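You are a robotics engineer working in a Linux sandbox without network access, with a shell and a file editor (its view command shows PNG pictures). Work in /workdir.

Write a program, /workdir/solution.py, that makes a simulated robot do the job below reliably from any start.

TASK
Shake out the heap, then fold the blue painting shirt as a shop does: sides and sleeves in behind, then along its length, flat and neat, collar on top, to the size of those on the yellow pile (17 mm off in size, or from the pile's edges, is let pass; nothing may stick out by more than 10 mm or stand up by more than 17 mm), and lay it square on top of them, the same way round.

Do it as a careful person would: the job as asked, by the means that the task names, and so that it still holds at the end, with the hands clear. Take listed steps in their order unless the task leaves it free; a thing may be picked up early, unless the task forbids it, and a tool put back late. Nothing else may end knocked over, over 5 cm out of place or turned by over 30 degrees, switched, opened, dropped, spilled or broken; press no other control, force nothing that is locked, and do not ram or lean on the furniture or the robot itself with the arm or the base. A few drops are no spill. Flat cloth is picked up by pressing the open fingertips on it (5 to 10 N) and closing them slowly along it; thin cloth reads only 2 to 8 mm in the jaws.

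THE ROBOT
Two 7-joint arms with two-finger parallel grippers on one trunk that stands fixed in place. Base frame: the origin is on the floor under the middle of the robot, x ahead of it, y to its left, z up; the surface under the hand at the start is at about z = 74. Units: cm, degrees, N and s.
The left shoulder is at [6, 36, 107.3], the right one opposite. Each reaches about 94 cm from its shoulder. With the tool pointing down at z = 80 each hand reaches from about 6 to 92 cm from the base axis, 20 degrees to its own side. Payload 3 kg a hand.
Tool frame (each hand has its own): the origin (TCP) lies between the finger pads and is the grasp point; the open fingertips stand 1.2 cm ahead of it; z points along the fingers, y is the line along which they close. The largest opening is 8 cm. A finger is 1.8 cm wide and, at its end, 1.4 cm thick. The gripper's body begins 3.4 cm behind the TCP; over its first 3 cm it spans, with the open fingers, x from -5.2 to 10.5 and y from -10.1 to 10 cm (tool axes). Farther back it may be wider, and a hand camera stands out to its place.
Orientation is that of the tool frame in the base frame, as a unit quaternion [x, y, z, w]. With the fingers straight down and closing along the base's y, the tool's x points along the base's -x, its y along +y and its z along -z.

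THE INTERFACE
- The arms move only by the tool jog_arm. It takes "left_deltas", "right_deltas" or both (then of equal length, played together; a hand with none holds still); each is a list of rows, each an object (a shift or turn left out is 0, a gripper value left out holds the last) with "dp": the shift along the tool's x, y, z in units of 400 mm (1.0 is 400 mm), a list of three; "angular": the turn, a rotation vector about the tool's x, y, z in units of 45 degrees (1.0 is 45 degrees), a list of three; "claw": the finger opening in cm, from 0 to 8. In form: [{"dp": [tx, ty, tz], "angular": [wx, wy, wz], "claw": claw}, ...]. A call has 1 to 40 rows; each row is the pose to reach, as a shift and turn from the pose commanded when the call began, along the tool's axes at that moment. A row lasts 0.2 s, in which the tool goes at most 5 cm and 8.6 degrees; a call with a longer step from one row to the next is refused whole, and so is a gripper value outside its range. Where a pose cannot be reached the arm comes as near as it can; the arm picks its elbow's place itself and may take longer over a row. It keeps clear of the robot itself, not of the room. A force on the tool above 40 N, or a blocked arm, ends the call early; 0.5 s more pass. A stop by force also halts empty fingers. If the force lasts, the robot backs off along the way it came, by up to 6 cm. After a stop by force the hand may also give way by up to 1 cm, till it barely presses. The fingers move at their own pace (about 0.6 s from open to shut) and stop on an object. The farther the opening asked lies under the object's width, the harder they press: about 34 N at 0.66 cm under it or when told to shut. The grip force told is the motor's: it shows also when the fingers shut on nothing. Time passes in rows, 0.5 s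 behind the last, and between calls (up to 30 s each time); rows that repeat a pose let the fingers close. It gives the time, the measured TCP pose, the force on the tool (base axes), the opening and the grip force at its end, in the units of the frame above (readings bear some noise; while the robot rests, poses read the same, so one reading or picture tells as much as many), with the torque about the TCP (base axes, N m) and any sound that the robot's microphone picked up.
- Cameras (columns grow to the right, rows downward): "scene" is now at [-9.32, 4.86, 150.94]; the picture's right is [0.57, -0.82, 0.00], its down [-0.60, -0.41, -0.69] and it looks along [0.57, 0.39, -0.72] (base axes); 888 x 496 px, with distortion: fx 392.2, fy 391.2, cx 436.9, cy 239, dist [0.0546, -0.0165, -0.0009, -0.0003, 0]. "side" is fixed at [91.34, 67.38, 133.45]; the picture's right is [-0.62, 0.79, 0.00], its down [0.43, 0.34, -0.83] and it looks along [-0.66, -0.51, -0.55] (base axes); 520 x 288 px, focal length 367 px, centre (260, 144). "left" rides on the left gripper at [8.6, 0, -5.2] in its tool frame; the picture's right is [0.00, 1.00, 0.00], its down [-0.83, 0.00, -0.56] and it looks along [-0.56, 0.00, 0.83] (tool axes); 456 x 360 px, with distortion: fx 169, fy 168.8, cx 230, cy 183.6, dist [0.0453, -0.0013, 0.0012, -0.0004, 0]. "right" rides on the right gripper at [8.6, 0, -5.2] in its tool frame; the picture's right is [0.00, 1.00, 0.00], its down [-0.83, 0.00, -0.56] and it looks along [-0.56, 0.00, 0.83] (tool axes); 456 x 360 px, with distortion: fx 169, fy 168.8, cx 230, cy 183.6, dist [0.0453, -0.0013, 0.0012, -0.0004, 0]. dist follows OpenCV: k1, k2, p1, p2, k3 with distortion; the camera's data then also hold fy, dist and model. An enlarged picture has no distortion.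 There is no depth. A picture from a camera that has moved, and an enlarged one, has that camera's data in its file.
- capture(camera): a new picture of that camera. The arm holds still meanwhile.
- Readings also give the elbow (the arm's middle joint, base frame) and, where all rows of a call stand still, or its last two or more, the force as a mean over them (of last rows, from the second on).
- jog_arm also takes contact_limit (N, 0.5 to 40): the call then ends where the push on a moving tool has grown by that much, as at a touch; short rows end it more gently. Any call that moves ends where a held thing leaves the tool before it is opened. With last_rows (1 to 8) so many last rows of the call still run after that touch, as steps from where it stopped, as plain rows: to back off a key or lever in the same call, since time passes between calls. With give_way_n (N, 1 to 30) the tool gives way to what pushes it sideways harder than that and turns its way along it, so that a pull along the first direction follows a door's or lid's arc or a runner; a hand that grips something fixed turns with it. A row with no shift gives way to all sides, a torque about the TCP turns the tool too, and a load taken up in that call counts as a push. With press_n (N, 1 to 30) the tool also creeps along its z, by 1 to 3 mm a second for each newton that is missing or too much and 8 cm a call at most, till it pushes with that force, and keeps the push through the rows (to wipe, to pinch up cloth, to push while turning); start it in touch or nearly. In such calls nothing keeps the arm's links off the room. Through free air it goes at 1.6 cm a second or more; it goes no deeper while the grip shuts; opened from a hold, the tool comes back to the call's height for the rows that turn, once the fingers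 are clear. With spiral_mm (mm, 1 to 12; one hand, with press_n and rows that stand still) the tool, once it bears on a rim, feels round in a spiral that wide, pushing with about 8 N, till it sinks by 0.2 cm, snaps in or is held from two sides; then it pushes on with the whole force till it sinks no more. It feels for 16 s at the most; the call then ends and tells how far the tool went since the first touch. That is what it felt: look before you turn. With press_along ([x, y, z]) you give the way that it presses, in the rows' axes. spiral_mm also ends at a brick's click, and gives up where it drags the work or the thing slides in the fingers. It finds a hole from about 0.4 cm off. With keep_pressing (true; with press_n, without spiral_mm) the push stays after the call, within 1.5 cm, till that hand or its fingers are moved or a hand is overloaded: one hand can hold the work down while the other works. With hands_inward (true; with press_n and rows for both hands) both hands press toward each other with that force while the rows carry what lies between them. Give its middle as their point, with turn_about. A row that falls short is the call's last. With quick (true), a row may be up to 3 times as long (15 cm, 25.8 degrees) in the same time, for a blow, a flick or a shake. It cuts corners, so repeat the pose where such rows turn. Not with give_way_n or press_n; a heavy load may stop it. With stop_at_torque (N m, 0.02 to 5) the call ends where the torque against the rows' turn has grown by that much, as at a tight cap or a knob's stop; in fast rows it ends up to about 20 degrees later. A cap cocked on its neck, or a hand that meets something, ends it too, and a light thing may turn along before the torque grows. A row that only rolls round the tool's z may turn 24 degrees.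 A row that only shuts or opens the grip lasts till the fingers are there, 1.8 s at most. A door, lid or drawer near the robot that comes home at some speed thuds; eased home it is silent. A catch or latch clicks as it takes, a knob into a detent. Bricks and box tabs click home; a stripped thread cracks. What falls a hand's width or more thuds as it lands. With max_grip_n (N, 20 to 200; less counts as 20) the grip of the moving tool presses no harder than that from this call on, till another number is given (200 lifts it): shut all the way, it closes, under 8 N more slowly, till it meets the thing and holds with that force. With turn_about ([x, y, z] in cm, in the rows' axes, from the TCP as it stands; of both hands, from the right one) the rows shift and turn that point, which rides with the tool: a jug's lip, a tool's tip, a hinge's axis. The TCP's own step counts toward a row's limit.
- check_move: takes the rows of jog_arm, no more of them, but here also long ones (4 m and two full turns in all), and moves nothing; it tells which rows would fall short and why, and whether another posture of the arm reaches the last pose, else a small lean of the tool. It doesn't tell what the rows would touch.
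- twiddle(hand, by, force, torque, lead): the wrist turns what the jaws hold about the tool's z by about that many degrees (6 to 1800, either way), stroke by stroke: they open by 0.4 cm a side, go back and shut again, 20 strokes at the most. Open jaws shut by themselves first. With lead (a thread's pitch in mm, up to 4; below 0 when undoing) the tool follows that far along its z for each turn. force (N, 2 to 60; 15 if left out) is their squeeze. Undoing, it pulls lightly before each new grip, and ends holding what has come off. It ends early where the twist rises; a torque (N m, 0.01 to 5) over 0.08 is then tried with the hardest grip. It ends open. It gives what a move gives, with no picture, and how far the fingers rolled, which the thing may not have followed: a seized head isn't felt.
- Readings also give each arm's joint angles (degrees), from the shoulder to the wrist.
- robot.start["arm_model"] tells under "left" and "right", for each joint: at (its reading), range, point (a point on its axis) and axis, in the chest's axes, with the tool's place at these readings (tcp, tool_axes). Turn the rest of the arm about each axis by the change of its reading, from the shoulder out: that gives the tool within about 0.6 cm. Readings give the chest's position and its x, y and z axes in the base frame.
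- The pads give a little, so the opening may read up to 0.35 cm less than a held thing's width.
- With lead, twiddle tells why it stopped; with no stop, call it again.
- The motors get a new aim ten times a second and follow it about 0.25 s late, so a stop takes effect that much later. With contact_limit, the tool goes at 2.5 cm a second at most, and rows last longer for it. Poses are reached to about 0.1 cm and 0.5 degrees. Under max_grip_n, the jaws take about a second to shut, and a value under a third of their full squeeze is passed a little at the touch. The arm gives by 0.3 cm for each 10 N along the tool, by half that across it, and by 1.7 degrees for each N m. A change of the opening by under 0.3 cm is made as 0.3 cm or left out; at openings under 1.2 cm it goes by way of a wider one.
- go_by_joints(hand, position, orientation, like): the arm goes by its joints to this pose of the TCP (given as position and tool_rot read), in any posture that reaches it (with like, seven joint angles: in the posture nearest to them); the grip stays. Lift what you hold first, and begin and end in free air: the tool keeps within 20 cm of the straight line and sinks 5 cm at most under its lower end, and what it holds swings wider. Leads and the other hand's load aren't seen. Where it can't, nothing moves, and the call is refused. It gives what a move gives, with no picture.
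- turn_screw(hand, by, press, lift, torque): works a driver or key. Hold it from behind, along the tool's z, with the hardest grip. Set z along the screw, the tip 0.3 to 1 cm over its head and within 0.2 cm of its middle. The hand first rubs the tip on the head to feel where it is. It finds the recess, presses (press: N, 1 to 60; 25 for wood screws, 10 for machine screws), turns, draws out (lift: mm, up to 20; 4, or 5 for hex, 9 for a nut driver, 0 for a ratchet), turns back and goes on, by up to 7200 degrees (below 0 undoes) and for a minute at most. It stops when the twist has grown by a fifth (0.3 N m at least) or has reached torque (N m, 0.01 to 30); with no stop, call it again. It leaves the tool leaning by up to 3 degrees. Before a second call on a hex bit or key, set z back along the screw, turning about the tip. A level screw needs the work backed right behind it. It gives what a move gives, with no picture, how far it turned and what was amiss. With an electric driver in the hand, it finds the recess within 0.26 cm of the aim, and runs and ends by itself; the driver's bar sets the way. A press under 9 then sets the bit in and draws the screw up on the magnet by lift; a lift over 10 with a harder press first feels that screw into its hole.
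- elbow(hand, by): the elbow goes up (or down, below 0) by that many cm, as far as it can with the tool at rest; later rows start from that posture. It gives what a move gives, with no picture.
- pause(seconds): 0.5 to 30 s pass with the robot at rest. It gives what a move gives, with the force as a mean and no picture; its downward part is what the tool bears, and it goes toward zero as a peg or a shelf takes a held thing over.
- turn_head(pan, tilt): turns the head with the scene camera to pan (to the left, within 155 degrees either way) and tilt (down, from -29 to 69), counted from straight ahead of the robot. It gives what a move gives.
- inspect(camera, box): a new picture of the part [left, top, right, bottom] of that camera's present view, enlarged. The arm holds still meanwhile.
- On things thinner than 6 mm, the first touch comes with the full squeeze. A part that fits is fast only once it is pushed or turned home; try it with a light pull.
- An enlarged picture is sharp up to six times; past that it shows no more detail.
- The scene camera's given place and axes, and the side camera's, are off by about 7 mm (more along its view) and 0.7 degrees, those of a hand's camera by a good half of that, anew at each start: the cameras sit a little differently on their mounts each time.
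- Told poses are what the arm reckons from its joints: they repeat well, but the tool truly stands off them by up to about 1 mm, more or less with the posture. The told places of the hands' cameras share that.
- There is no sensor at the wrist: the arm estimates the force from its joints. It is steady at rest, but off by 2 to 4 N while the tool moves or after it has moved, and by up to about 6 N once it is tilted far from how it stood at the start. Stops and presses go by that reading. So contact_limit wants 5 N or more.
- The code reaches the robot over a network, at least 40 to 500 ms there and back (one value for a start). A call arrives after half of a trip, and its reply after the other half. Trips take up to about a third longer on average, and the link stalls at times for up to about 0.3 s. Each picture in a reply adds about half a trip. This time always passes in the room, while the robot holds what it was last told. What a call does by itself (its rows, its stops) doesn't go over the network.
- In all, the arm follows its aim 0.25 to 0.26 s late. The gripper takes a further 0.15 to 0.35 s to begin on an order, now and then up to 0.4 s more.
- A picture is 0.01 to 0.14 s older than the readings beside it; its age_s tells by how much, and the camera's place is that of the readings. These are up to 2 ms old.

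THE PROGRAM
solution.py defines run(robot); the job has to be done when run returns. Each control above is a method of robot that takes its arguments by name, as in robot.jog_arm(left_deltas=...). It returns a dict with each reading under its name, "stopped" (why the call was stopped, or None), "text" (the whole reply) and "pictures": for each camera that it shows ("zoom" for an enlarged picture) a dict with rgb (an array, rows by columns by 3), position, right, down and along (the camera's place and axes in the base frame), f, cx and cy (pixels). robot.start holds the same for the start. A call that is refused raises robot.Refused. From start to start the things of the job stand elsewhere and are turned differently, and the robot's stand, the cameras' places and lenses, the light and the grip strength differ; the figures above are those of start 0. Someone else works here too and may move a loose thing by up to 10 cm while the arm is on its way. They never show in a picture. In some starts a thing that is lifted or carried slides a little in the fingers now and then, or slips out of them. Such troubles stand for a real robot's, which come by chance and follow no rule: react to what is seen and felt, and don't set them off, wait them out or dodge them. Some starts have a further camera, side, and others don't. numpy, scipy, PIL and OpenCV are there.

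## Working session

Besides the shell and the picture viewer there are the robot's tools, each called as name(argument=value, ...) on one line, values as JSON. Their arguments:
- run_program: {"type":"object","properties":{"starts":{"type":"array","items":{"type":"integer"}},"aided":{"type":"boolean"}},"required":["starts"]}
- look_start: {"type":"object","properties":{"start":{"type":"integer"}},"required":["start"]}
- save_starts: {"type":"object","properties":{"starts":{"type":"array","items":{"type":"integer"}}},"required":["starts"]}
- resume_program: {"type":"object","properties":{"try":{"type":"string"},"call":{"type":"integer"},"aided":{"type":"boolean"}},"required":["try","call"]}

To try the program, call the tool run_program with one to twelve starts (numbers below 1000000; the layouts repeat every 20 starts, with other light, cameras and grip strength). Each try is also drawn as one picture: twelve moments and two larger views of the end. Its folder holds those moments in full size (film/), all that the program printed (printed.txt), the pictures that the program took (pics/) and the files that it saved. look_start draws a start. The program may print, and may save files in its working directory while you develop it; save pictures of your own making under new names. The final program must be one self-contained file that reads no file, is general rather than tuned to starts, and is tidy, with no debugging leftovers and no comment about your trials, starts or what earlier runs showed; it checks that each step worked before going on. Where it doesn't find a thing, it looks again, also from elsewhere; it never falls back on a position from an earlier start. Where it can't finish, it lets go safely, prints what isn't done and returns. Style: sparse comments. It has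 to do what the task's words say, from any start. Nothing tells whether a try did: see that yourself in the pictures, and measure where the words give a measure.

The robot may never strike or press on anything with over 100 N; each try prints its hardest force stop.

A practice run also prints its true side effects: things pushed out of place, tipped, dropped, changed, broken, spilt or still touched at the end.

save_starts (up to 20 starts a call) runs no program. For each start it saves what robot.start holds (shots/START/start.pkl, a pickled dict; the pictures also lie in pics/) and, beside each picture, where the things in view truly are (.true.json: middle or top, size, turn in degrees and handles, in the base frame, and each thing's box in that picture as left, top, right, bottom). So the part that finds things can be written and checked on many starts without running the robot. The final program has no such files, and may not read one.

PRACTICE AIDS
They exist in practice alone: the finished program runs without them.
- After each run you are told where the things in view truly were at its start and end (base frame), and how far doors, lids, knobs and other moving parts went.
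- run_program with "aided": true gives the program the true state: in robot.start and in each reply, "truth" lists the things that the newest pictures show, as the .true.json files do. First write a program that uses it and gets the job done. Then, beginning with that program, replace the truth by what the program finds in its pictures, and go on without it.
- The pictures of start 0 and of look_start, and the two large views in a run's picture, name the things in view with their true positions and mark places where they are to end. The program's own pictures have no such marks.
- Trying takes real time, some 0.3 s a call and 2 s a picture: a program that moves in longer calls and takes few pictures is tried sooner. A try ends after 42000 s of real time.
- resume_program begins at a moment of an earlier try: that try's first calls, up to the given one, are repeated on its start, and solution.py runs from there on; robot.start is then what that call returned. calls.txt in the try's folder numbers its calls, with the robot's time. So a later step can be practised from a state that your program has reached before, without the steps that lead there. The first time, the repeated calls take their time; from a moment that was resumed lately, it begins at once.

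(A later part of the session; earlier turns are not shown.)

```bash
cd /workdir/src; cat d_job.py
```

```text
# ---------------------------------------------------------------- the job

class Job:
    def __init__(self, robot):
        self.robot = robot
        self.arms = Arms(robot)
        self.camera_error = np.zeros(2)
        self.front = self.pile = None
        self.setbacks = self.restarts = 0
        self.guesses = cycle((0, -40, 40))

    # ---- room around the hands

    def surface(self, point, margin=0.0):
        return self.pile.top if self.pile and self.pile.distance(point) < margin else TABLE

    def clearance(self, pose):
        return min(point[2] - self.surface(point, 0.3) for point in pose[:3] + attitude(pose).apply(HAND_HULL))

    def has_footing(self, pose):
        """Whether both fingers come down beside the pile, or both on it."""
        half = (pose[6] / 2 + 0.7) * unit(pose[3] + 90)
        gaps = [self.pile.distance(fingertips(pose) + side * half) for side in (-1, 1)]
        return min(gaps) > 1.3 or max(gaps) < 0

    def carry(self, hand, point, height, yaw, lean=(0, 0)):
        """A pose for the closed hand, leaning as far as reach needs and high enough to touch nothing."""
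        for extra in range(0, 70, 3):
            pose = tips_at(point, height, yaw, lean + extra * unit(outward(hand, point)))
            if stretch(hand, pose) < 70.2:
                break
        return shifted(pose, up=max(0, 0.5 - self.clearance(pose)))

    def grips(self, hand, point, yaw, opening, tilt=0, twists=(0, -15, 15, -30, 30)):
        """Poses that pinch at a point, best first; the hand tilts only about the line it closes along."""
        found = []
        for twist in twists:
            for limit, lean in product((70.7, 71.4), sorted(range(-34, 28), key=lambda lean: abs(lean - tilt))):
                pose = tips_at(point, self.surface(point) + 0.3, yaw + twist, lean * unit(yaw + twist), opening)
                if stretch(hand, pose) < limit and self.clearance(pose) > 0 and self.has_footing(pose):
                    found.append((abs(twist) + abs(lean - tilt) + 15 * limit, pose))
                    break
        return [pose for _, pose in sorted(found, key=lambda option: option[0])]

    def descend(self, plans, gap=0.7):
        """Brings the open hands down on the grips of the first plan that is in reach; returns its rest."""
        for grips, rest in plans:
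            low = {hand: pose - np.r_[attitude(pose).apply([0, 0, gap]), 0, 0, 0, 0] for hand, pose in grips.items()}
            # The right hand gets under the left forearm before that comes down.
            high = {hand: shifted(pose, up=24 if hand == 'left' and len(low) > 1 else 7) for hand, pose in low.items()}
            for hand, pose in high.items():
                while stretch(hand, pose) > 71:
                    pose[:2] -= unit(outward(hand, pose))
            if self.arms.reaches([high, low, grips, *rest]):
                self.arms.move(high, low)
                return rest
        raise OutOfReach('the hands cannot reach the next grip')

    def withdraw(self):
        """Takes the empty hands up and out of each other's way."""
        left, right = (self.arms.pose[hand] for hand in HANDS)
        key = {'left': shifted(left, up=max(0, 96 - left[2]), opening=8)}
        if norm(right[:3] - PARK[:3]) > 3:
            key['right'] = shifted(right, (PARK[:2] - right[:2]) / 4, max(0, 88 - right[2]), 8)
        while stretch('left', key['left']) > 70.5:
            key['left'][:2] -= unit(outward('left', left))
        return key

    # ---- looking

    def look(self, point, height=48, yaw=0):
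        """An enlarged picture by the left hand from above a point, with the right hand parked."""
        pose = np.r_[point, TABLE + height, yaw, -19 * unit(yaw), 8].astype(float)
        pose[:3] -= attitude(pose).apply(HAND_CAMERA)
        while stretch('left', pose) > 70:
            pose[:2] -= 0.5 * unit(outward('left', pose))
        self.arms.move(self.withdraw(), {'left': pose, 'right': PARK}, exact=False)
        self.arms.settle('right', PARK)
        self.arms.settle('left', pose)
        return self.corrected(self.robot.inspect(camera='left', box=[88, 8, 372, 232])['pictures']['zoom'])

    def corrected(self, picture):
        shift = self.camera_error @ [picture['right'], picture['down']]
        return dict(picture, position=np.asarray(picture['position']) + shift)

    def survey(self):
        """Finds the table's edge, the offset of the hand camera and the pile."""
        self.robot.turn_head(pan=28, tilt=40)
        turned, straight = (self.look(WORK_AREA - (3, 0), yaw=yaw) for yaw in (-180, 0))
        heaps = [find_cloth(picture, 'blue', find_table_front(straight), TABLE + 2) for picture in (turned, straight)]
        if all(heaps) and norm(heaps[0].centre - heaps[1].centre) < 2.5:
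            error = (heaps[0].centre - heaps[1].centre) / 2
            self.camera_error = np.linalg.solve(np.array([straight['right'], straight['down']])[:, :2].T, error)
        self.front = find_table_front(self.corrected(straight))
        self.see_pile()

    def see_pile(self):
        top = self.pile.top if self.pile else TABLE + 4
        centre = self.pile.centre if self.pile else None
        for _ in range(3):
            if centre is None:
                centre = self.search('yellow', top)
            picture = self.look(centre, 36)
            shape = find_cloth(picture, 'yellow', self.front, top - 2)
            centre = shape and shape.centre
            if shape and not shape.cut_off:
                top = self.pile.top if self.pile else self.feel_height(centre)
                self.pile = Pile(find_cloth(picture, 'yellow', self.front, top - 2) or shape, top)
                return
        raise Setback('the yellow pile is not in view')

    def feel_height(self, point):
        above = shifted(self.carry('left', point, TABLE + 10, 0), opening=3)
        self.arms.move({'left': above})
        with suppress(Setback):
            self.arms.jog({'left': [shifted(above, up=-down) for down in np.arange(0.3, 9.5, 0.3)]}, contact_limit=7)
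        return TABLE + 10 - (above[2] - self.arms.pose['left'][2])

    def search(self, colour, height=TABLE + 0.3):
        """The rough place of a cloth from wide pictures, taken from elsewhere if need be."""
        for point in (None, WORK_AREA - (0, 25), WORK_AREA + (5, 20)):
            if point is not None:
                self.look(point)
            for camera in ('left', 'scene'):
                shape = find_cloth(self.robot.capture(camera=camera)['pictures'][camera], colour, self.front, height)
                if shape:
                    return (shape.points.min(0) + shape.points.max(0)) / 2
        raise Setback(f'the {colour} cloth is not in view')

    def see_shirt(self, point=WORK_AREA):
        for _ in range(3):
            picture = self.look(point)
            shirt = find_cloth(picture, 'blue', self.front)
            if shirt and not shirt.cut_off:
                break
            point = self.search('blue')
        if not shirt:
            raise Setback('the blue shirt is not in view')
        if self.pile_moved(picture, 4):
            with suppress(Setback):
                self.see_pile()
        if self.pile.distance(shirt.centre) < 0:
            return find_cloth(picture, 'blue', self.front, self.pile.top + 1.5) or shirt
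        return shirt

    def pile_moved(self, picture, margin):
        yellow = find_cloth(picture, 'yellow', self.front, self.pile.top - 2, least=25)
        return yellow and max(map(self.pile.distance, yellow.outline)) > margin

    # ---- shaking out

    def tip_grips(self, hand, shirt, tip, period=180):
        """Grips across a tip of the cloth; after a setback they lie deeper and are turned."""
        inward = heading(shirt.points[norm(shirt.points - tip) < 5].mean(0) - tip)
        point = tip + (1.5 + 0.7 * min(self.setbacks, 3)) * unit(inward)
        yaw = near(inward - 90 + 35 * (self.setbacks % 2), easy_yaw(hand, point), period)
        # Close to the shoulder an upright hand would be in line with the forearm.
        tilt = np.clip(2.5 * (43 - norm(point - SHOULDER[hand][:2])), 0, 22)
        tilt *= -np.sign(unit(yaw) @ unit(outward(hand, point)))
        return self.grips(hand, point, yaw, 3.5, tilt, (0, -25, 25, -50, 50, -80, 80))

    def near_spot(self, inset, gap):
        """A place by the table's edge, as near to the right arm as the pile allows."""
        spot = np.array([self.front + inset, 23])
        while min(self.pile.distance(spot + (along, 0)) for along in (0, 6, 12)) < gap:
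            spot[1] += 0.5
        return spot

    def trail(self, shirt, tip):
        """Shakes the shirt by one tip and drags it out, with that tip ending near the right arm."""
        grips = [grip for period in (360, 180) for grip in self.tip_grips('left', shirt, tip, period)[:4]]
        self.descend((({'left': grip}, []) for grip in grips), gap=1.6)
        self.arms.pinch(['left'], 9, wait=6)
        start, end = np.array([self.front + 23, 72]), self.near_spot(7, 7)
        self.arms.move({'left': shifted(self.arms.pose['left'], up=20)}, {'left': tips_at(start, TABLE + 56, 0)},
                       holding=['left'])
        self.arms.shake(['left'], 12, 3)
        self.arms.move(*({'left': tips_at(start + (end - start) * part, TABLE + height, 0, (-lean, 0)), 'step': 4}
                         for part, height, lean in ((0.03, 50, 0), (0.5, 23, 5), (1, 2, 16))), holding=['left'])
        self.arms.release(['left'])

    def spread(self, shirt, *ends):
        """Shakes the shirt by two ends, pulled straight, and drags it down; returns where the ends lie."""
        def hold(point, height, way, slack=0):
            return {'right': self.carry('right', point, TABLE + height, 55, 12 * unit(55)),
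                    'left': self.carry('left', point + (span - slack) * unit(way), TABLE + height, 0), 'step': 4.4}

        rights, lefts = (self.tip_grips(hand, shirt, end) for hand, end in zip(('right', 'left'), ends))
        self.descend(({'right': right, 'left': left}, []) for right, left in product(rights[:3], lefts[:2]))
        self.arms.pinch(HANDS, 9)
        span = norm(fingertips(self.arms.pose['left']) - fingertips(self.arms.pose['right']))
        way, end = heading(ends[1] - ends[0]), self.near_spot(5.5, 4)
        self.arms.move(hold(ends[0] + (0, 2), 13, way), hold(end + (20, -4), 43, 80), holding=HANDS)
        span = self.arms.pull_taut(50)
        self.arms.shake(HANDS, 12, 2)
        # The long drag unrolls edges that have curled under.
        self.arms.move(hold(end + (35, -8), 33, 78), hold(end + (30, -7), 17, 79), hold(end + (14, -2), 7, 84, 0.5),
                       hold(end + (3, 0), 2.5, 89, 1), hold(end, 2, 90, 2.5), holding=HANDS)
        self.arms.release(HANDS)
        return end, end + (0, span)

    def free_rim(self, shirt):
        """The points of the outline where there is a level place to pinch."""
        gaps = np.array([self.pile.distance(point) for point in shirt.outline])
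        return shirt.outline[(shirt.outline[:, 0] > self.front + 0.8) & ((gaps > 3) | (gaps < -1.5))]

    def sharp_tip(self, shirt, way):
        points = self.free_rim(shirt)
        return peak(points, points @ unit(way) - 0.6 * shirt.bulk(points)) if len(points) else shirt.centre

    def next_tips(self, shirt, collar, laid):
        """One tip to trail the shirt by, or two to spread it by.

        The aim is the wearer's left sleeve in the right hand and the opposite hem corner in the left:
        laid down from there, the collar lies face up and in reach of both hands.
        """
        points = self.free_rim(shirt)
        if self.setbacks > 1 or not len(points):
            inside = shirt.points[norm(shirt.points - shirt.centre) < 3 * (self.setbacks + 1)]
            return [peak(inside, inside @ unit(137 * self.setbacks)) if len(inside) else shirt.points[0]]
        in_reach = norm(points - SHOULDER['right'][:2]) < 82
        if collar:
            up, across = collar.local(shirt.outline).T
            sleeve = peak(shirt.outline, across * (-1 if collar.face_up else 1) - 0.4 * np.abs(up + 13))
            if 19 < norm(sleeve - collar.middle) < 32:
                index = np.argmin(norm(points - sleeve))
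                sleeve = points[index]
                corner = peak(points, norm(points - sleeve) * (norm(points - collar.middle) > 32))
                wide = in_reach[index] and corner[1] > sleeve[1] + 25 and norm(corner - sleeve) > 38
                return [sleeve, corner] if wide else [sleeve]
        if laid:
            right = peak(points, -norm(points - laid[0] + (0, 6)))
            corner, other = (peak(points, points @ unit(way)) for way in (40, -40))
            by_sleeves = abs(norm(corner - other) - 30) < 3.5 and abs(heading(corner - other) - 90) < 18
            if not by_sleeves or other[0] < laid[0][0] + 14 or laid[2] > 1:
                return [self.sharp_tip(shirt, next(self.guesses))]
            return [peak(points, -norm(points - laid[1] - (0, 6)))] if shirt.face_up() else [right, corner]
        apart = norm(points[:, None] - points) * in_reach[:, None] * (points[:, None, 1] < points[:, 1] - 15)
        if apart.max() > 33:
            return list(points[list(np.unravel_index(apart.argmax(), apart.shape))])
        return [peak(points, 0.3 * norm(points - shirt.centre) - shirt.bulk(points))]

    def is_folded(self, shirt):
        return self.pile.distance(shirt.centre) < 0 or shirt.is_oblong() and shirt.face_up()

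    def unfold(self, shirt):
        """Shakes a folded shirt out from the corner of its collar, then from the sleeve that this brings out."""
        facing = self.pile.facing if self.pile.distance(shirt.centre) < 0 else 4
        self.trail(shirt, shirt.rim(shirt.centre + 4.5 * unit(facing - 90), unit(facing)))
        shirt = self.see_shirt()
        tips = self.next_tips(shirt, None, None)
        if len(tips) == 2:
            self.spread(shirt, *tips)
            shirt = self.see_shirt()
            self.trail(shirt, self.sharp_tip(shirt, -22))

    # ---- laying out by the shoulders

    def shoulder_hold(self, span, point, height, way, apart=8):
        return {'right': self.carry('right', point, TABLE + height, way, apart * unit(way)),
                'left': self.carry('left', point + span * unit(way), TABLE + height, way - 180, -apart * unit(way))}

    def shoulder_plans(self, collar, most):
        if not collar or not collar.face_up or abs(near(collar.facing, -25) + 25) > 65:
            return []
        if min(map(len, collar.shoulders)) * Shape.STEP < 4:
            return []
        right, left, span = collar.holds(most)
        way = near(heading(left - right), 90)
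        high = np.array([self.front + 19.5, 49 - span])
        rest = [self.shoulder_hold(span, right, 8, way + np.clip(82 - way, -15, 15)),
                self.shoulder_hold(span, (right + high) / 2, 27, (way + 2 * 82) / 3),
                self.shoulder_hold(span, high, 47, 82)]
< truncated lines 274-328 >
...leats, and is clear only next to the collar.
            most = 9 if lays else 4.3
            try:
                if not lays and self.setbacks < 4 and self.is_folded(shirt):
                    laid = self.unfold(shirt)
                elif lays < (2 if smooth else 4) and self.setbacks < 2 and self.shoulder_plans(collar, most):
                    self.lay_by_shoulders(collar, most, far=lays > 0 and collar.holds(most)[2] > 19)
                    laid, lays = None, lays + 1
                elif smooth and collar.middle[0] < self.front + 50 and self.setbacks < 4:
                    distance = max(self.front + 2 * self.pile.length + 1.5 - collar.middle[0], 4)
                    self.tug('left', collar.back - 1.5 * unit(collar.facing), distance * unit(0))
                    tugged = True
                else:
                    self.restarts += lays > 0
                    tips, lays, tugged = self.next_tips(shirt, collar, laid), 0, False
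                    if len(tips) == 2:
                        laid = *self.spread(shirt, *tips), laid[2] + 1 if laid else 1
                    else:
                        laid = self.trail(shirt, *tips)
                self.setbacks = 0
            except Setback as setback:
                self.recover(setback)
        raise Setback('the shirt could not be laid out')

    def tug(self, hand, point, shift):
        """Draws the cloth along the table by one point."""
        yaw = -90 if hand == 'left' else 90
        self.descend(({hand: grip}, []) for grip in self.grips(hand, point, yaw, 4))
        self.arms.pinch([hand], 9)
        self.arms.move(*({hand: self.carry(hand, point + part * shift, TABLE + height, yaw), 'step': 2.5}
                         for part, height in ((0.2, 1.5), (0.8, 1.5), (1, 0.7))), holding=[hand])
        self.arms.release([hand], rise=6)

    # ---- folding

    def fold_behind(self, shirt, line, twin, side, heights, swings, goal=None):
        """Lifts the shirt along a line from hem to shoulder and lays it again with the outer part under it.

        The line is pulled to the length of its twin on the other side, which draws a pleat out of it.
        """
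        way = heading(line[1] - line[0])
        along, inward = unit(way), unit(way - 90 * side)
        hem, shoulder = (shirt.rim(np.mean(line, axis=0), sign * along) - 1.5 * sign * along for sign in (-1, 1))
        length = norm(shoulder - hem)
        pleat = np.clip(norm(shirt.rim(twin, along) - shirt.rim(twin, -along)) - 3.5 - length, 0, 4)
        end, end_way = goal or (hem - 0.8 * inward, way)
        back, heights, swings = unit(end_way - 90 * side), np.array(heights), np.array(swings)

        def hold(point, way, lifts, swings, tension, twist, lean, roll=0):
            span = length + pleat + tension
            right = point + (2.2 + swings[0]) * back
            left = point + span * unit(way) + (1.7 + swings[1]) * back
            left += (right - left) * (1 - span / np.hypot(norm(left - right), lifts[1] - lifts[0]))
            return {'right': self.carry('right', right, TABLE + lifts[0], way + twist,
                                        lean * unit(way + twist) + roll * back),
                    'left': self.carry('left', left, TABLE + lifts[1], way)}

        def plans():
            creep = 2.2 * inward * (side < 0)
            rights = [shifted(grip, -creep) for grip in self.grips('right', hem + creep, way, 5, 8, (0, 15, 30))[:3]]
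            lefts = self.grips('left', shoulder, way, 4, 0, (0, -15))[:1]
            for right, left, roll in product(rights, lefts, (15, 15 - 30 * side)):
                hand = right[3] - way, norm(right[4:6])
                yield {'right': right, 'left': left}, [
                    hold(hem, way, (3, 3), (0.5, 0.5), 0.4 - pleat, *hand),
                    hold((hem + end) / 2, (way + end_way) / 2, 0.75 * heights, swings / 2, 0.9, *hand),
                    hold(end, end_way, heights, swings, 1.1, *hand, roll),
                    dict(hold(end, end_way, (4, 5), (6, 7), 1.1, *hand, roll), step=3),
                    dict(hold(end, end_way, (1.3, 1.4), (0.3, 0.3), 1.1, *hand), step=2),
                    hold(end, end_way, (1.2, 1.3), (0, 0), 0.2, *hand)]

        rest = self.descend(plans())
        self.arms.pinch(HANDS, 10, creep=inward)
        self.arms.move(*rest, holding=HANDS)
        self.arms.release(HANDS, -2.7 * back, 3.5)

    def strip_site(self):
        """Hem corner and direction for the first folded edge: clear of the pile, and near the right arm."""
        pile, sites = self.pile, []
        for way, y in product(range(0, 16, 2), np.arange(20, 32, 0.25)):
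            along, across = unit(way), unit(way + 90)
            corner = np.array([self.front + 2.2 + pile.width * along[1], y])
            # The hand that lets go of the shoulder needs more room than the cloth.
            if all(pile.distance(corner + a * along) > (4.4 if 38 <= a <= 42 else 1.5) for a in range(0, 46, 2)):
                hem, middle = (norm(corner + a * along + b * across - SHOULDER['right'][:2])
                               for a, b in ((2, pile.width - 1.5), (pile.length - 2, 2)))
                sites.append((max(hem - 3, middle), way, corner))
        if not sites:
            raise Setback('there is no room beside the pile')
        _, way, corner = min(sites, key=lambda site: site[0])
        return corner, way

    def fold_first_side(self):
        """Folds the right side behind; returns the hem corner and direction of the folded edge."""
        shirt = self.see_shirt(WORK_AREA - (0, 4))
        collar = find_collar(shirt, 20)
        if not self.lies_flat(shirt, collar):
            raise Setback('the shirt does not lie flat')
        width = self.pile.width - SPREAD
        way = heading(collar.middle - shirt.centre)
        corners = [shirt.farthest(unit(way + turn)) for turn in (135, -135)]
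        hem = np.mean(corners, axis=0)
        if norm(corners[0] - corners[1]) < 1.4 * self.pile.width or norm(collar.middle - hem) < 1.75 * self.pile.length:
            raise Setback('the hem does not lie flat')
        aside = (width / 2 - 0.3) * unit(heading(collar.middle - hem) - 90)
        corner, site = self.strip_site()
        self.fold_behind(shirt, [hem + aside, collar.middle + aside], (hem + collar.middle) / 2 - aside, -1,
                         (14, 23), (18, 25), (corner + 1.5 * unit(site), site))
        return corner, site

    def fold_second_side(self, corner, site):
        """Folds the left side behind; returns the middle and direction of the strip."""
        shirt = self.see_shirt(corner + 23 * unit(site) + 12 * unit(site + 90))
        width = self.pile.width - SPREAD
        point, facing = shirt.side(site - 90)
        along, across = unit(facing + 90), -unit(facing)
        if np.percentile((shirt.points - point) @ across, 0.2) < -1:
            raise Setback('the first side is not folded in')
        point = point + along * ((shirt.centre - point) @ along)
        line = [point - 20 * along + (width + 0.2) * across, point + 20 * along + (width - 0.2) * across]
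        self.fold_behind(shirt, line, point + 1.5 * across, 1, (13, 18), (13, 15))
        return point + width / 2 * across, facing + 90

    def measure_strip(self, middle, way):
        """The middles of the line for the last fold and of the hem; the strip's direction, width and bend."""
        shirt = self.see_shirt(middle)
        (a, facing_a), (b, facing_b) = shirt.side(way - 90), shirt.side(way + 90)
        way = (facing_a + facing_b) / 2
        along, across = unit(way), unit(way + 90)
        local = (shirt.outline - (a + b) / 2) @ axes_of(way).T
        length, width = np.ptp(local, axis=0)
        if not -3.3 < width - self.pile.width < 0.8 or length < 1.45 * self.pile.length or not shirt.face_up():
            raise Setback('the sides are not folded to the size of the pile')
        middle = (a + b) / 2 + (local[:, 0].max() - self.pile.length - 0.6) * along
        a, b = shirt.rim(middle, -across), shirt.rim(middle, across)
        middle = (a + b) / 2
        top = shirt.points[(shirt.points - middle) @ along > self.pile.length / 2]
        bend = np.clip(heading(top.mean(0) - middle) - way, -4, 4)
        return middle, shirt.rim(middle, -along), way, norm(b - a), bend

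    def lay_on_pile(self, middle, way):
        """Lifts the strip by its middle and lays it on the pile with the lower half under the collar's half."""
        self.see_pile()
        middle, hem, way, width, bend = self.measure_strip(middle, way)
        pile, reach = self.pile, max(width / 2 - 4, 4.5)
        fold, facing = pile.at(-pile.length / 2, -0.2), pile.facing - bend
        ahead = unit(facing)

        def hold(point, height, way, right, twist, lean, apart):
            across = unit(way + 90)
            return {'right': self.carry('right', point - (right + 0.2) * across, height, way + 90 + twist,
                                        apart[0] * across + lean * unit(way)),
                    'left': self.carry('left', point + (reach + 0.2) * across, height, way - 90,
                                       -apart[1] * across + lean * unit(way))}

        def plans():
            rights = [(offset, grip) for offset in (reach, reach + 0.8) for grip in self.grips(
                'right', middle - offset * unit(way + 90), way + 90, 7.2, 15, (0, -10, -20, -35, 15))[:2]]
            for (offset, right), (lean, last) in product(rights, ((25, 35), (25, 22), (15, 10))):
                twist, tilt = right[3] - way - 90, norm(right[4:6])
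                apart = (tilt, np.clip(34 - tilt, 8, 24))
                rest = [hold(middle, TABLE + 5, way, offset, twist, 0, apart),
                        hold(middle, pile.top + 25, way, offset, twist, lean / 2, (17, 17))]
                for place, height, tip, step in ((pile.length, 25, lean, 4), (pile.length + 1.3, 21, lean, 3),
                                                 (pile.length / 2 - 3, 6.5, lean, 3), (3, 1.1, last, 2)):
                    key = hold(fold + place * ahead, pile.top + height, facing, offset, twist / 2, tip, (17, 17))
                    rest.append(dict(key, step=step))
                for left in self.grips('left', middle + reach * unit(way + 90), way - 90, 7.2, apart[1])[:1]:
                    yield {'right': right, 'left': left}, rest

        try:
            rest = self.descend(plans())
        except OutOfReach:
            self.tug('right', hem + max(2, self.front + 4 - hem[0]) * unit(way), -5.5 * unit(way))
            raise
        self.arms.pinch(HANDS, 10)
        self.arms.move(*rest[:3], holding=HANDS)
        self.arms.move(*rest[3:], holding=HANDS)
        held = dict(self.arms.pose)
        self.arms.move(*({hand: shifted(held[hand], -back * ahead, up, 3) for hand in HANDS}
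                         for back, up in ((0, 0.5), (1.5, 1), (3, 2), (4, 9))))

    def pat(self, places, across):
        """Presses the ridges of the folded shirt down, along one side and back along the other."""
        keys = []
        for place in [(along, across) for along in places] + [(along, -across) for along in places[::-1]]:
            pose = self.carry('left', self.pile.at(*place), self.pile.top + 0.9, self.pile.facing)
            keys += [{'left': shifted(pose, up=up, opening=3)} for up in (4, 0, 0, 4)]
        self.arms.move({'left': shifted(keys[0]['left'], up=5)}, *keys)

    def check_result(self, slack=0.0):
        pile = self.pile
        picture = self.look(pile.centre, 36)
        shirt = find_cloth(picture, 'blue', self.front, pile.top + 1.5)
        if not shirt or not shirt.face_up() or self.pile_moved(picture, 2):
            raise Setback('the shirt does not lie face up on the pile')
        points = (GRID[ndi.binary_opening(shirt.plain)] - pile.centre) @ axes_of(pile.facing).T
        beyond = np.array([points.max(0), -points.min(0)]) - (pile.length / 2, pile.width / 2)
        if np.abs(beyond).max() > 1.5 + slack or np.abs(beyond.sum(0)).max() > 1.6 + slack:
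            raise Setback('the folded shirt does not match the pile')
        if largest_step(points) > 1 + slack:
            raise Setback('a layer sticks out of the folded shirt')

    # ---- the whole

    def put_down(self, held):
        """Lowers what the hands hold on the free part of the table."""
        pose = dict(self.arms.pose)
        way = np.array([52, 27 if 'right' in held else 45]) - pose[held[-1]][:2]
        aside = {'left': np.array([55., 66, 105, 0, 0, 0, 8]), 'right': PARK}
        free = {hand: key for hand, key in self.withdraw().items() if hand not in held}
        raised = {hand: shifted(pose[hand], up=3) for hand in held}
        self.arms.move({**free, **raised}, {**aside, **raised},
                       *({hand: self.carry(hand, pose[hand][:2] + way * part, TABLE + height, pose[hand][3])
                          for hand in held} for part, height in ((0.4, 48), (1, 44), (1, 8))), exact=False)

    def let_go(self):
        held = [hand for hand in HANDS if self.arms.holds(hand)]
        if any(self.arms.pose[hand][2] > self.surface(self.arms.pose[hand]) + 6 for hand in held):
            with suppress(Setback):
                self.put_down(held)
        low = [hand for hand, pose in self.arms.pose.items() if pose[6] == 0 or pose[2] < self.surface(pose, 5) + 6]
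        with suppress(Setback):
            self.arms.release(low)

    def in_time(self, needed=0):
        return self.arms.state['time_s'] + needed < TIME_LIMIT and self.setbacks < 12

    def recover(self, setback):
        print(f'Trying again, as {setback}.')
        self.setbacks += 1
        self.let_go()

    def insist(self, step, *arguments):
        """Takes a step up to three times; each begins with a look at whether the shirt lies ready for it."""
        for _ in range(2):
            try:
                return step(*arguments)
            except Setback as setback:
                self.recover(setback)
        return step(*arguments)

    def work(self):
        while True:
            try:
                self.lay_out()
                edge = self.insist(self.fold_first_side)
                strip = self.insist(self.fold_second_side, *edge)
                self.insist(self.lay_on_pile, *strip)
                self.check_result(slack=0.7)
                self.pat((6, 2, -2, -8), 5.3)
                self.pat((4, 0, -5), -4.4)
                return self.check_result()
            except Setback as setback:
                if not self.in_time(TIME_TO_REFOLD):
                    raise
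                self.recover(setback)
                self.setbacks = min(self.setbacks, 1)


def run(robot):
    job = Job(robot)
    try:
        job.survey()
        job.work()
        print('The folded shirt lies on the pile.')
    except (Setback, robot.Refused) as trouble:
        print(f'Not done: {trouble}.')
        job.let_go()
        with suppress(Setback):
            job.arms.move(job.withdraw())
```

```bash
cd /workdir/src; cat b_vision.py
```

```text
# ---------------------------------------------------------------- seeing

def project(picture, points):
    offset = points - np.asarray(picture['position'])
    depth = offset @ picture['along']
    x, y = (offset @ picture[axis] / np.maximum(depth, 1e-3) for axis in ('right', 'down'))
    k1, k2, p1, p2, k3 = picture.get('dist', np.zeros(5))
    r2 = np.minimum(x * x + y * y, 4)
    gain = 1 + r2 * (k1 + r2 * (k2 + r2 * k3))
    x, y = (x * gain + 2 * p1 * x * y + p2 * (r2 + 2 * x * x),
            y * gain + 2 * p2 * x * y + p1 * (r2 + 2 * y * y))
    pixels = np.stack([picture['f'] * x + picture['cx'],
                       picture.get('fy', picture['f']) * y + picture['cy']], -1)
    return np.where(depth[..., None] > 0, pixels, -9).astype(np.float32)


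def from_above(picture, height, grid=GRID):
    """Log colours of a level plane, and where the picture shows it."""
    pixels = project(picture, np.dstack([grid, np.full(grid.shape[:2], height)]))
    seen = ((pixels >= 0) & (pixels <= np.array(picture['rgb'].shape[1::-1]) - 1)).all(-1)
    rgb = cv2.GaussianBlur(picture['rgb'], (0, 0), 0.7)
    rgb = cv2.remap(rgb, pixels, None, cv2.INTER_LINEAR, borderMode=cv2.BORDER_REPLICATE)
    return np.log(rgb.astype(np.float32) + 8), seen


def balanced(colours, where):
    """Log colours relative to the grey of the table."""
    grey = where & (np.ptp(colours, axis=-1) < 0.3)
    return colours - np.median(colours[grey if grey.any() else where], axis=0)


def patches(mask):
    labels, count = ndi.label(mask)
    sizes = np.bincount(labels.ravel(), minlength=count + 1)
    sizes[0] = 0
    return labels, sizes


def count_spots(cloth):
    return int((patches(ndi.binary_fill_holes(cloth) & ~cloth)[1] >= 4).sum())


def find_table_front(picture):
    colours, seen = from_above(picture, TABLE)
    other = norm(balanced(colours, seen & (GRID[..., 0] > 45))) > 0.35
    beyond = ((other & seen).sum(1) > 0.7 * seen.sum(1)) & (GRID[:, 0, 0] < 45)
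    if not beyond.any():
        raise Setback('the front edge of the table is not in view')
    return GRID[beyond, 0, 0].max()


def find_cloth(picture, colour, front, height=TABLE + 0.3, least=60):
    """The largest blue or yellow cloth on the table, or None if its area is under the least."""
    colours, seen = from_above(picture, height)
    on_table = seen & (GRID[..., 0] > front + 0.5)
    if not on_table.any():
        return None
    colours = balanced(colours, on_table)
    red, green, blue = np.moveaxis(colours, -1, 0)
    if colour == 'blue':
        plain = seen & (blue - red > 0.38) & (blue > green) & (blue > np.where(on_table, -1.7, -0.6))
    else:
        plain = on_table & (red - blue > 0.42) & (red - green < 0.3) & (red > -0.9)
    labels, sizes = patches(ndi.binary_opening(plain, iterations=2))
    if sizes.max() * CELL ** 2 < least:
        return None
    body = labels == sizes.argmax()
    # Printed spots on the rim belong to the cloth.
    labels, sizes = patches(on_table & ~plain & (np.ptp(colours, axis=-1) > 0.25) & (colours.max(-1) > -0.5))
    spots = (sizes * CELL ** 2 < 9)[labels] & (labels > 0)
    whole = ndi.binary_closing(body | spots | plain & ndi.binary_dilation(body, iterations=3))
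    whole = ndi.binary_fill_holes(ndi.binary_propagation(body, mask=ndi.binary_opening(whole) | body))
    return Shape(picture, whole, whole & plain, seen)


class Shape:
    """A cloth seen from above; its outline runs counter-clockwise in even steps."""
    STEP = 0.25

    def __init__(self, picture, mask, plain, seen):
        self.picture, self.mask, self.plain = picture, mask, plain
        self.points = GRID[mask]
        self.centre = self.points.mean(0)
        self.cut_off = (ndi.binary_dilation(mask, iterations=2) & ~seen & (GRID[..., 0] > 36)).any()
        contour = max(cv2.findContours(mask.astype(np.uint8), cv2.RETR_EXTERNAL, cv2.CHAIN_APPROX_NONE)[0], key=len)
        line = ndi.gaussian_filter1d(GRID[contour[:, 0, 1], contour[:, 0, 0]], 1, axis=0, mode='wrap')
        if cv2.contourArea(line.astype(np.float32), True) < 0:
            line = line[::-1]
        line = np.vstack([line, line[:1]])
        run = np.r_[0, np.cumsum(norm(np.diff(line, axis=0)))]
        line = np.stack([np.interp(np.arange(0, run[-1], self.STEP), run, c) for c in line.T], -1)
        tangent = np.roll(line, -3, 0) - np.roll(line, 3, 0)
        self.normal = tangent[:, ::-1] * [1, -1] / np.maximum(norm(tangent), 1e-6)[:, None]
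        self.outline = line + self.normal * CELL / 2

    def covers(self, points):
        cells = np.round((points - GRID[0, 0]) / CELL).astype(int)
        cells = np.clip(cells, 0, np.array(self.mask.shape) - 1)
        return self.mask[cells[..., 0], cells[..., 1]]

    def rim(self, inside, way):
        """Where a line from a point of the cloth leaves it for good."""
        line = inside + np.arange(0, 40, 0.1)[:, None] * way
        hits = np.nonzero(self.covers(line))[0]
        if not len(hits):
            raise Setback('the shirt does not lie as expected')
        return line[hits[-1]]

    def farthest(self, way):
        return peak(self.outline, self.outline @ way)

    def bulk(self, points):
        """The area of cloth close around each point; it is least at a sharp tip."""
        return np.array([(norm(self.points - point) < 3).sum() for point in points]) * CELL ** 2

    def face_up(self):
        return count_spots(self.plain) >= 4

    def is_oblong(self):
        _, sides, _ = cv2.minAreaRect(self.outline.astype(np.float32))
        return min(sides) < 27 and len(self.points) * CELL ** 2 > 0.83 * np.prod(sides)

    def creases(self):
        """The places that are shaded by a crease or a seam."""
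        light = from_above(self.picture, TABLE + 0.3)[0].mean(-1)
        inner = ndi.binary_erosion(self.plain, iterations=2).astype(float)
        wide, close = (ndi.gaussian_filter(light * inner, size) / (ndi.gaussian_filter(inner, size) + 1e-3)
                       for size in (8, 1.5))
        return GRID[inner * (wide - close) > 0.1]

    def side(self, facing):
        """The straight side that faces about this way: a point on it and the way it truly faces."""
        for _ in range(2):
            out = unit(facing)
            points = self.outline[(self.normal @ out > 0.92) & ((self.outline - self.centre) @ out > 0)]
            if len(points) < 20:
                raise Setback('the cloth has no straight side')
            line = cv2.fitLine(points.astype(np.float32), cv2.DIST_HUBER, 0.2, 0.01, 0.01).ravel()
            facing = near(heading(line) + 90, facing, 180)
        return line[2:].astype(float), facing


class Collar:
    """Two points of an outline taken as the corners of the collar, with the shoulders beside them."""

    def __init__(self, shape, first, last):
        self.picture = shape.picture
        line = np.roll(shape.outline, -first, 0)
        count = (last - first) % len(line)
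        a, b = line[0], line[count]
        width = norm(b - a)
        self.middle, self.facing = (a + b) / 2, heading(b - a) - 90
        up, across = unit(self.facing), unit(self.facing + 90)
        depth = (a - line[:count + 1]) @ up
        bow = np.sin(np.linspace(0, np.pi, count + 1)) ** 0.7
        dip = depth @ bow / (bow @ bow)
        self.back = self.middle - up * dip
        self.misfit = ((width - 9.6) / 1.1) ** 2 + ((dip - 1.3) / 0.5) ** 2 + np.mean((depth - dip * bow) ** 2) / 0.03
        behind = self.middle - np.array([[4, 0], [8, 0], [8, 5], [8, -5], [12, 0]]) @ [up, across]
        self.misfit += 10 * (~shape.covers(behind)).sum()
        self.width, self.shoulders = width, []
        for flank, out in ((line[:-45:-1], -across), (line[count:count + 44], across)):
            end = 14
            while end < 34 and self.bulge(flank[5:end + 3]) < 0.6:
                end += 1
            way = (flank[end] - flank[5]) / norm(flank[end] - flank[5])
            slope = heading([way @ out, -way @ up])
            step = (self.middle - flank[8]) @ up
            self.misfit += ((slope - 24) / 14) ** 2 + ((step - 1.4) / 0.7) ** 2
            self.shoulders.append(flank[:end] - 1.2 * (up * (way @ out) - out * (way @ up)))

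    def holds(self, most):
        """A point inside each shoulder seam, the right one at most this far out, and their distance when taut."""
        right, left = self.shoulders[0][:int(most / Shape.STEP)], self.shoulders[1]
        return right[-1], left[-1], self.width - 0.8 + 0.87 * (norm(right[-1] - right[0]) + norm(left[-1] - left[0]))

    @cached_property
    def face_up(self):
        """Whether the deep seam of the front neckline shows, as a dark line that can be followed round."""
        turn, out = np.meshgrid(np.radians(np.linspace(-72, 72, 40)), np.arange(-1.6, 1.6, 0.08), indexing='ij')
        local = np.dstack([-1.7 - (4.6 + out) * np.cos(turn), (5.4 + out) * np.sin(turn)])
        colours, _ = from_above(self.picture, TABLE + 0.4, self.middle + local @ axes_of(self.facing))
        light = ndi.gaussian_filter(colours.mean(-1), (1, 0.5))
        dark = np.clip((np.minimum(light[:, :-10], light[:, 10:]) - light[:, 5:-5]) / 0.08, 0, 1)
        trail = np.zeros(dark.shape[1])
        for row in dark:
            trail = ndi.maximum_filter1d(trail, 3) + row
        return trail.max() / len(dark) > 0.46

    def local(self, points):
        return (points - self.middle) @ axes_of(self.facing).T

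    @staticmethod
    def bulge(line):
        return np.abs((line - line[0]) @ unit(heading(line[-1] - line[0]) + 90)).max()


def find_collar(shape, misfit):
    """The outline's best collar, or None; one that shows the neckline may fit less well."""
    before, after = np.roll(shape.normal, 3, 0), np.roll(shape.normal, -3, 0)
    bend = np.arctan2(before[:, 0] * after[:, 1] - before[:, 1] * after[:, 0], (before * after).sum(1))
    corners = np.nonzero((bend > 0.35) & (bend == ndi.maximum_filter1d(bend, 9, mode='wrap')))[0]
    collars = [Collar(shape, first, last) for first, last in product(corners, corners)
               if 7.5 < (last - first) % len(bend) * shape.STEP < 14]
    found = [(collar.misfit - 6 * collar.face_up, collar) for collar in collars
             if collar.misfit < misfit + 2 and (collar.misfit < misfit or collar.face_up)]
    return min(found, key=lambda option: option[0])[1] if found else None


def largest_step(points):
    """The largest step in the sides of a folded shirt, from its points along and across the pile."""
    rows = np.round((points[:, 0] - points[:, 0].min()) / 0.4).astype(int)
    steps = [0]
    for side in (-1, 1):
        edge = ndi.maximum(side * points[:, 1], rows, np.arange(rows.max() + 1))
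        edge = ndi.grey_closing(np.pad(edge, (0, 9)), 9)[10:]
        steps.extend((edge[:-8] - 2 * edge[4:-4] + edge[8:])[edge[8:] > 6])
    return max(steps)


class Pile:
    """The top yellow shirt; `facing` points from its fold to its collar."""

    def __init__(self, shape, top):
        self.top = top
        self.hull = cv2.convexHull(shape.outline.astype(np.float32))
        _, (a, b), angle = cv2.minAreaRect(self.hull)
        facing = angle if a > b else angle + 90
        facing = (shape.side(facing - 90)[1] + shape.side(facing + 90)[1]) / 2
        printed = GRID[ndi.binary_erosion(shape.mask, iterations=3) & ~shape.plain]
        if len(printed) and (printed.mean(0) - shape.centre) @ unit(facing) > 0:
            facing += 180
        self.facing = near(facing, 0)
        axes = axes_of(self.facing)
        local = shape.outline @ axes.T
        self.length, self.width = np.ptp(local, axis=0)
        self.centre = np.array([(local[:, 0].min() + local[:, 0].max()) / 2, shape.centre @ axes[1]]) @ axes

    def at(self, along, across):
        return self.centre + along * unit(self.facing) + across * unit(self.facing + 90)

    def distance(self, point):
        return -cv2.pointPolygonTest(self.hull, (float(point[0]), float(point[1])), True)
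```

```bash
cd /workdir/src; sed -n 268,335p d_job.py; cat z_dev.py; cat y_all.py; cat build.sh keep.sh lg.sh ed.py pol.py t14.py
```

```text
        right, left, span = collar.holds(most)
        way = near(heading(left - right), 90)
        high = np.array([self.front + 19.5, 49 - span])
        rest = [self.shoulder_hold(span, right, 8, way + np.clip(82 - way, -15, 15)),
                self.shoulder_hold(span, (right + high) / 2, 27, (way + 2 * 82) / 3),
                self.shoulder_hold(span, high, 47, 82)]
        return [({'right': r, 'left': l}, rest) for tilt in (6, 18)
                for r in self.grips('right', right, way, 4, tilt)[:3]
                for l in self.grips('left', left, way - 180, 4, tilt)[:1]]

    def collar_site(self, far):
        """Where the collar is to lie: as far as the right hand gets, or where it can take its shoulder again."""
        spot = np.array([self.front + 36, np.clip(self.pile.hull[:, 0, 1].max() + 4, 22, 28)])
        while spot[0] > self.front + 21 and (norm(spot - SHOULDER['right'][:2]) > (85.7 if far else 81)
                                             or not (far or self.grips('right', spot + (1.5, 1.5), 88, 4, 6))):
            spot[0] -= 0.25
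        return spot + (5, 12)

    def lay_by_shoulders(self, collar, most, far):
        """Shakes the shirt by its shoulders and draws it out over the table's edge."""
        right, left, span = collar.holds(most)
        rest = self.descend(self.shoulder_plans(collar, most))
        self.arms.pinch(HANDS, 9)
        self.arms.move(*rest, holding=HANDS)
        self.arms.shake(HANDS, 10, 2)
        end = self.collar_site(far) + collar.local(right)
        start = np.array([self.front - 5.5, end[1] + 2.5])
        way = 87 + np.clip(heading(collar.local(left) - collar.local(right)) - 90, -5, 5)
        course = ((start, 45), (start, 31), (start + (end - start) * 0.65, 9), (end, 1.8))
        self.arms.move(*(dict(self.shoulder_hold(span, point, height, way, 12), step=4) for point, height in course),
                       holding=HANDS)
        self.arms.release(HANDS, rise=5)

    def lies_flat(self, shirt, collar):
        """Whether the shirt lies face up at its full width, with both sleeves out and its collar ahead."""
        if not collar or abs(near(collar.facing, 0)) > 30 or not shirt.face_up():
            return False
        up, across = ((shirt.outline - collar.middle) @ axes_of(heading(collar.middle - shirt.centre)).T).T
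        waist = min(25, collar.middle[0] - self.front - 2)
        body, sleeves = across[np.abs(up + waist) < 1], across[up > -20]
        return len(body) > 1 and 27.5 < np.ptp(body) < 35 and min(sleeves.max(), -sleeves.min()) > 15

    def is_smooth(self, shirt, collar):
        """Whether few creases cross the part that will show; each new beginning lets more of them pass."""
        creases = shirt.creases()
        local = collar.local(creases[creases[:, 0] > self.front + 1])
        return ((np.abs(local[:, 1]) < 12.5) & (norm(local) > 8.5)).sum() * CELL ** 2 < 32 + 12 * self.restarts

    def lay_out(self):
        """Works from any state to a shirt that lies flat, with all of it on the table."""
        laid, lays, tugged = None, 0, False
        while self.in_time():
            shirt = self.see_shirt(WORK_AREA - (0, 4 * bool(lays)))
            collar = find_collar(shirt, 16 if lays else 7)
            if collar and lays and shirt.face_up():
                collar.face_up = True
            flat = lays > 0 and self.lies_flat(shirt, collar)
            if flat and shirt.points[:, 0].min() > self.front + 1:
                return
            smooth = flat and (tugged or self.is_smooth(shirt, collar))
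            # At first the right shoulder lies in pleats, and is clear only next to the collar.
            most = 9 if lays else 4.3
            try:
                if not lays and self.setbacks < 4 and self.is_folded(shirt):
                    laid = self.unfold(shirt)
                elif lays < (2 if smooth else 4) and self.setbacks < 2 and self.shoulder_plans(collar, most):
                    self.lay_by_shoulders(collar, most, far=lays > 0 and collar.holds(most)[2] > 19)
                    laid, lays = None, lays + 1


# ================================================================ dev epilogue
import sys as _sys, time as _time, pickle as _pickle, traceback as _tb
_T0 = _time.time()
_plain_run = run


def _where():
    f, names = _sys._getframe(2), []
    while f:
        if f.f_code.co_name not in ('run', 'work', 'jog', 'move', '<genexpr>', '<listcomp>', 'call', '<module>', 'stage', 'reaches', 'insist', 'lay_out') and f.f_globals is globals():
            names.append(f.f_code.co_name)
        f = f.f_back
    return '/'.join(names[::-1])


class Logged:
    def __init__(self, robot):
        self.r, self.start, self.Refused, self.n = robot, robot.start, robot.Refused, 0

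    def __getattr__(self, name):
        def call(**kw):
            tag = _where()
            reply = getattr(self.r, name)(**kw)
            self.n += 1
            if name == 'check_move':
                if 'every row' not in reply['text']:
                    print(f'  #{self.n} CHECK {tag}: ' + reply['text'].replace('\n', ' ')[:260])
                return reply
            if name in ('capture', 'inspect'):
                print(f'  #{self.n} {name} {kw.get("camera")} {tag}')
                for t in reply.get('truth') or []:
                    if 'blue painting' in t['name']:
                        print('     truth', *(f'{k}={t.get(k)}'.replace(' ', '') for k in ('corners', 'own_corners', 'neck', 'top_z')))
                        break
                return reply
            s = f'#{self.n} t={reply["time_s"]:.1f} r={_time.time() - _T0:.0f} {tag if name == "jog_arm" else name}'
            for h in HANDS:
                s += ' | %s %s w%.2f F%s q%s' % (h[0], np.round(reply[h + '_position'], 1).tolist(), reply[h + '_grip_width'],
                                                 np.round(reply[h + '_contact_force']).astype(int).tolist(),
                                                 np.round(reply[h + '_joint angles']).astype(int)[[2, 4, 5]].tolist())
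            print(s.replace(', ', ','), reply['stopped'] or '', flush=True)
            for where, cameras in SNAP.items():
                if name == 'jog_arm' and tag.endswith(where):
                    for camera in cameras:
                        self.r.capture(camera=camera)
                        self.n += 1
                        print(f'  #{self.n} snap {camera}')
            return reply
        return call


def run(robot):
    try:
        stage(Logged(robot))
    except Exception:
        print(_tb.format_exc())


def sideviews(job):
    """Low oblique views of the finished pile."""
    pile = job.pile
    for way in (pile.facing - 90, pile.facing):
        target = np.r_[pile.centre, pile.top]
        for yaw in (way,):
            pose = np.r_[0, 0, 0, yaw, 35 * unit(yaw), 8].astype(float)
            axes = attitude(pose)
            pose[:3] = target - 30 * axes.apply([-0.56, 0, 0.83]) - axes.apply(HAND_CAMERA)
            pose[2] = max(pose[2], pile.top + 9)
            key = {'left': pose}
            if job.arms.reaches([key]):
                job.arms.move(key, exact=False)
                job.robot.inspect(camera='left', box=[128, 90, 332, 250])


def stereo(job, centre, top):
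    for side in (-1, 1):
        pose = np.r_[centre + (1, 6 * side), top + 30, 0, -15, 0, 8].astype(float)
        pose[:3] -= attitude(pose).apply(HAND_CAMERA)
        job.arms.move(job.withdraw(), {'left': pose, 'right': PARK}, exact=False)
        job.robot.inspect(camera='left', box=[125 - 32 * side, 35, 335 - 32 * side, 205])

SNAP = {'spread/shake': ['scene'], 'lay_by_shoulders/shake': ['scene'], 'lay_on_pile': ['scene']}
TIME_LIMIT = 600
FORCE = []
_find_collar = find_collar


def find_collar(shape, misfit):
    best = _find_collar(shape, misfit)
    loose = _find_collar(shape, 30)
    print('   area %.0f' % (shape.mask.sum() * CELL ** 2), 'spots', count_spots(shape.plain), 'collar', best and round(best.misfit, 1), 'loose',
          loose and (round(loose.misfit, 1), bool(loose.face_up), [len(s) / 4 for s in loose.shoulders], np.round(loose.middle).tolist(), round(loose.facing)))
    return best


_check_result, _pat, _largest_step = Job.check_result, Job.pat, largest_step


def check_result(self):
    pile = self.pile
    shirt = find_cloth(self.look(pile.centre, 36), 'blue', self.front, pile.top + 1.5)
    if shirt:
        points = (GRID[ndi.binary_opening(shirt.plain)] - pile.centre) @ axes_of(pile.facing).T
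        print('   beyond', (np.array([points.max(0), -points.min(0)]) - (pile.length / 2, pile.width / 2)).round(1).tolist(), 'step %.1f' % largest_step(points))


def pat(self, places, across):
    if across < 0:
        check_result(self)
    _pat(self, places, across)


def final_check(self, slack=0):
    check_result(self)
    _check_result(self, slack)
    if not slack:
        print('   beyond: accepted')
        if FORCE:
            FORCE.pop()
            stereo(self, self.pile.centre, self.pile.top + 2)
            raise Setback('this is a forced refold')


Job.check_result, Job.pat = final_check, pat


def stage(robot):
    global Job
    plain = Job
    jobs = []
    Job = lambda robot: jobs.append(plain(robot)) or jobs[0]
    _plain_run(robot)
    job = jobs[0]
    p = job.pile
    print('front', job.front, 'err', job.camera_error, 'pile', p.centre, p.facing, p.length, p.width, p.top)
    if p.distance(job.arms.pose['left']) < 12:
        stereo(job, p.centre, p.top + 2)


_is_smooth = Job.is_smooth


def is_smooth(self, shirt, collar):
    creases = shirt.creases()
    local = collar.local(creases[creases[:, 0] > self.front + 1])
    print('   creases %.0f' % (((np.abs(local[:, 1]) < 12.5) & (norm(local) > 8.5)).sum() * CELL ** 2))
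    return _is_smooth(self, shirt, collar)


Job.is_smooth = is_smooth
SNAP = {}
#!/bin/bash
cd /workdir/src; cat a_head.py b_vision.py c_motion.py d_job.py "$@" > /workdir/solution.py
cat a_head.py b_vision.py c_motion.py d_job.py > /tmp/clean.py
#!/bin/bash
for r in "$@"; do mkdir -p /workdir/keep/$r; cp -r /workdir/runs/$r/pics /workdir/keep/$r/kept; done
#!/bin/bash
for r in "$@"; do echo == $r; grep -E "creases|area|beyond|Trying|Not done|lies on|CHECK|release|pinch |stopped|Error" /workdir/runs/$r/printed.txt | sed -E 's/ F\[[^]]*\] q\[[^]]*\]//g; s/np.float64//; s/ r=[0-9]+//' | cut -c1-170; done
def sub(f,a,b):
    s=open(f).read(); assert s.count(a)==1,(f,a,s.count(a)); open(f,'w').write(s.replace(a,b))
def between(f,a,b,new):
    s=open(f).read(); i=s.index(a); j=s.index(b,i) if b else len(s); open(f,'w').write(s[:i]+new+s[j:])
"""What the policy would do on saved looks: python3 pol.py run[:p,p..] ..."""
from seq import *
import pickle
g={}; exec(open('/tmp/clean.py').read(),g)
def job_of(r):
    k=int(r.split('start')[1])%20
    class Rb: start=pickle.load(open(f'/workdir/shots/{k}/start.pkl','rb'))
    j=g['Job'](Rb); E=looks(r); pic=lambda n:{k:(np.array(v) if isinstance(v,list) else v) for k,v in P(r,n).items()}
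    s=[e for e in E if e[1].endswith('survey/look')]
    turned,straight=pic(s[0][0]),pic(s[1][0])
    heaps=[g['find_cloth'](p,'blue',g['find_table_front'](straight),76) for p in (turned,straight)]
    err=(heaps[0].centre-heaps[1].centre)/2
    j.camera_error=np.linalg.solve(np.array([straight['right'],straight['down']])[:,:2].T,err)
    j.front=g['find_table_front'](j.corrected(straight))
    e=[e for e in E if 'see_pile/look' in e[1]][0]
    j.pile=g['Pile'](g['find_cloth'](j.corrected(pic(e[0])),'yellow',j.front,76.2),78.2)
    return j,E,lambda n:j.corrected(pic(n))
if __name__=='__main__':
    ims=[];lab=[]
    for a in sys.argv[1:]:
        r,*ps=a.split(':'); j,E,pic=job_of(r); last=None
        L=open(f'/workdir/runs/{r}/printed.txt').read().split('\n')
        for e in E:
            if not re.search('inspect.*see_shirt',e[1]) or re.search('fold|measure',e[1]): continue
            if ps and str(e[0]) not in ps[0].split(','): continue
            i=[n for n,l in enumerate(L) if l.startswith('  '+e[4]+' ')][0]
            prev=[l for l in L[:i] if 'release' in l]; laid=None
            if prev and re.search('spread|diagonal',prev[-1]):
                m=re.findall(r'[lr] (\[\S+\]) w',prev[-1]); l,rr=[np.array(ast.literal_eval(x))[:2] for x in m]; laid=(rr,l,1)
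            sh=g['find_cloth'](pic(e[0]),'blue',j.front); c=g['find_collar'](sh,7); pl=j.shoulder_plans(c,4.3)
            tips=list(c.holds(4.3)[:2]) if pl else j.next_tips(sh,c,laid)
            im=draw(r,e); f=lambda p:(int((80-p[1])*5),int((88-p[0])*5))
            for p,n in zip(tips,'RL' if len(tips)==2 else 'L'):
                cv2.circle(im,f(p),6,(255,0,255),2); cv2.putText(im,n,(f(p)[0]+7,f(p)[1]),0,.5,(255,0,255),2)
            if c: cv2.arrowedLine(im,f(c.middle),f(c.middle+5*g['unit'](c.facing)),(0,255,255) if c.face_up else (0,0,0),2)
            ims.append(im); lab.append(f"{r[-7:]} p{e[0]} {'SH' if pl else len(tips)} laid={bool(laid)} {c and round(c.misfit,1)}")
    montage(ims,6,labels=lab)
from pol import *
from piles import P as PL, corners
def fake(k,front=34.6):
    class Rb: start=pickle.load(open(f'/workdir/shots/{k}/start.pkl','rb'))
    j=g['Job'](Rb); j.front=front; t=PL[k]; p=g['Pile'].__new__(g['Pile']); p.top=78.2; p.facing=t['yaw']+90; p.centre=np.array(t['centre'][:2]); p.length,p.width=22.9,18.9
    C=corners(t); pts=np.vstack([[c+(np.roll(C,s,0)[i]-c)*1.2/np.linalg.norm(np.roll(C,s,0)[i]-c) for s in (1,-1)] for i,c in enumerate(C)])
    p.hull=cv2.convexHull(pts.astype(np.float32)); j.pile=p; return j
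if __name__=='__main__':
  unit=g['unit']
  for k in range(20):
    j=fake(k); c,way=j.strip_site(); out=[]
    for drift in (0.5,1.2,2,2.7,3.5):
        m=c+(20.8+drift*.3)*unit(way)+(8.2+drift)*unit(way+90); ok='-'
        for off in (4.5,5.3):
            G=j.grips('right',m-off*unit(way+90),way+90,7.2,15,(0,-10,-20,-35,15))
            if G: ok='%.1f/%d/%d'%(off,G[0][3]-way-90,np.linalg.norm(G[0][4:6])); break
        out.append('%-12s'%ok)
    print(k,j.pile.centre,j.pile.facing,c.round(1),way,*out)
```

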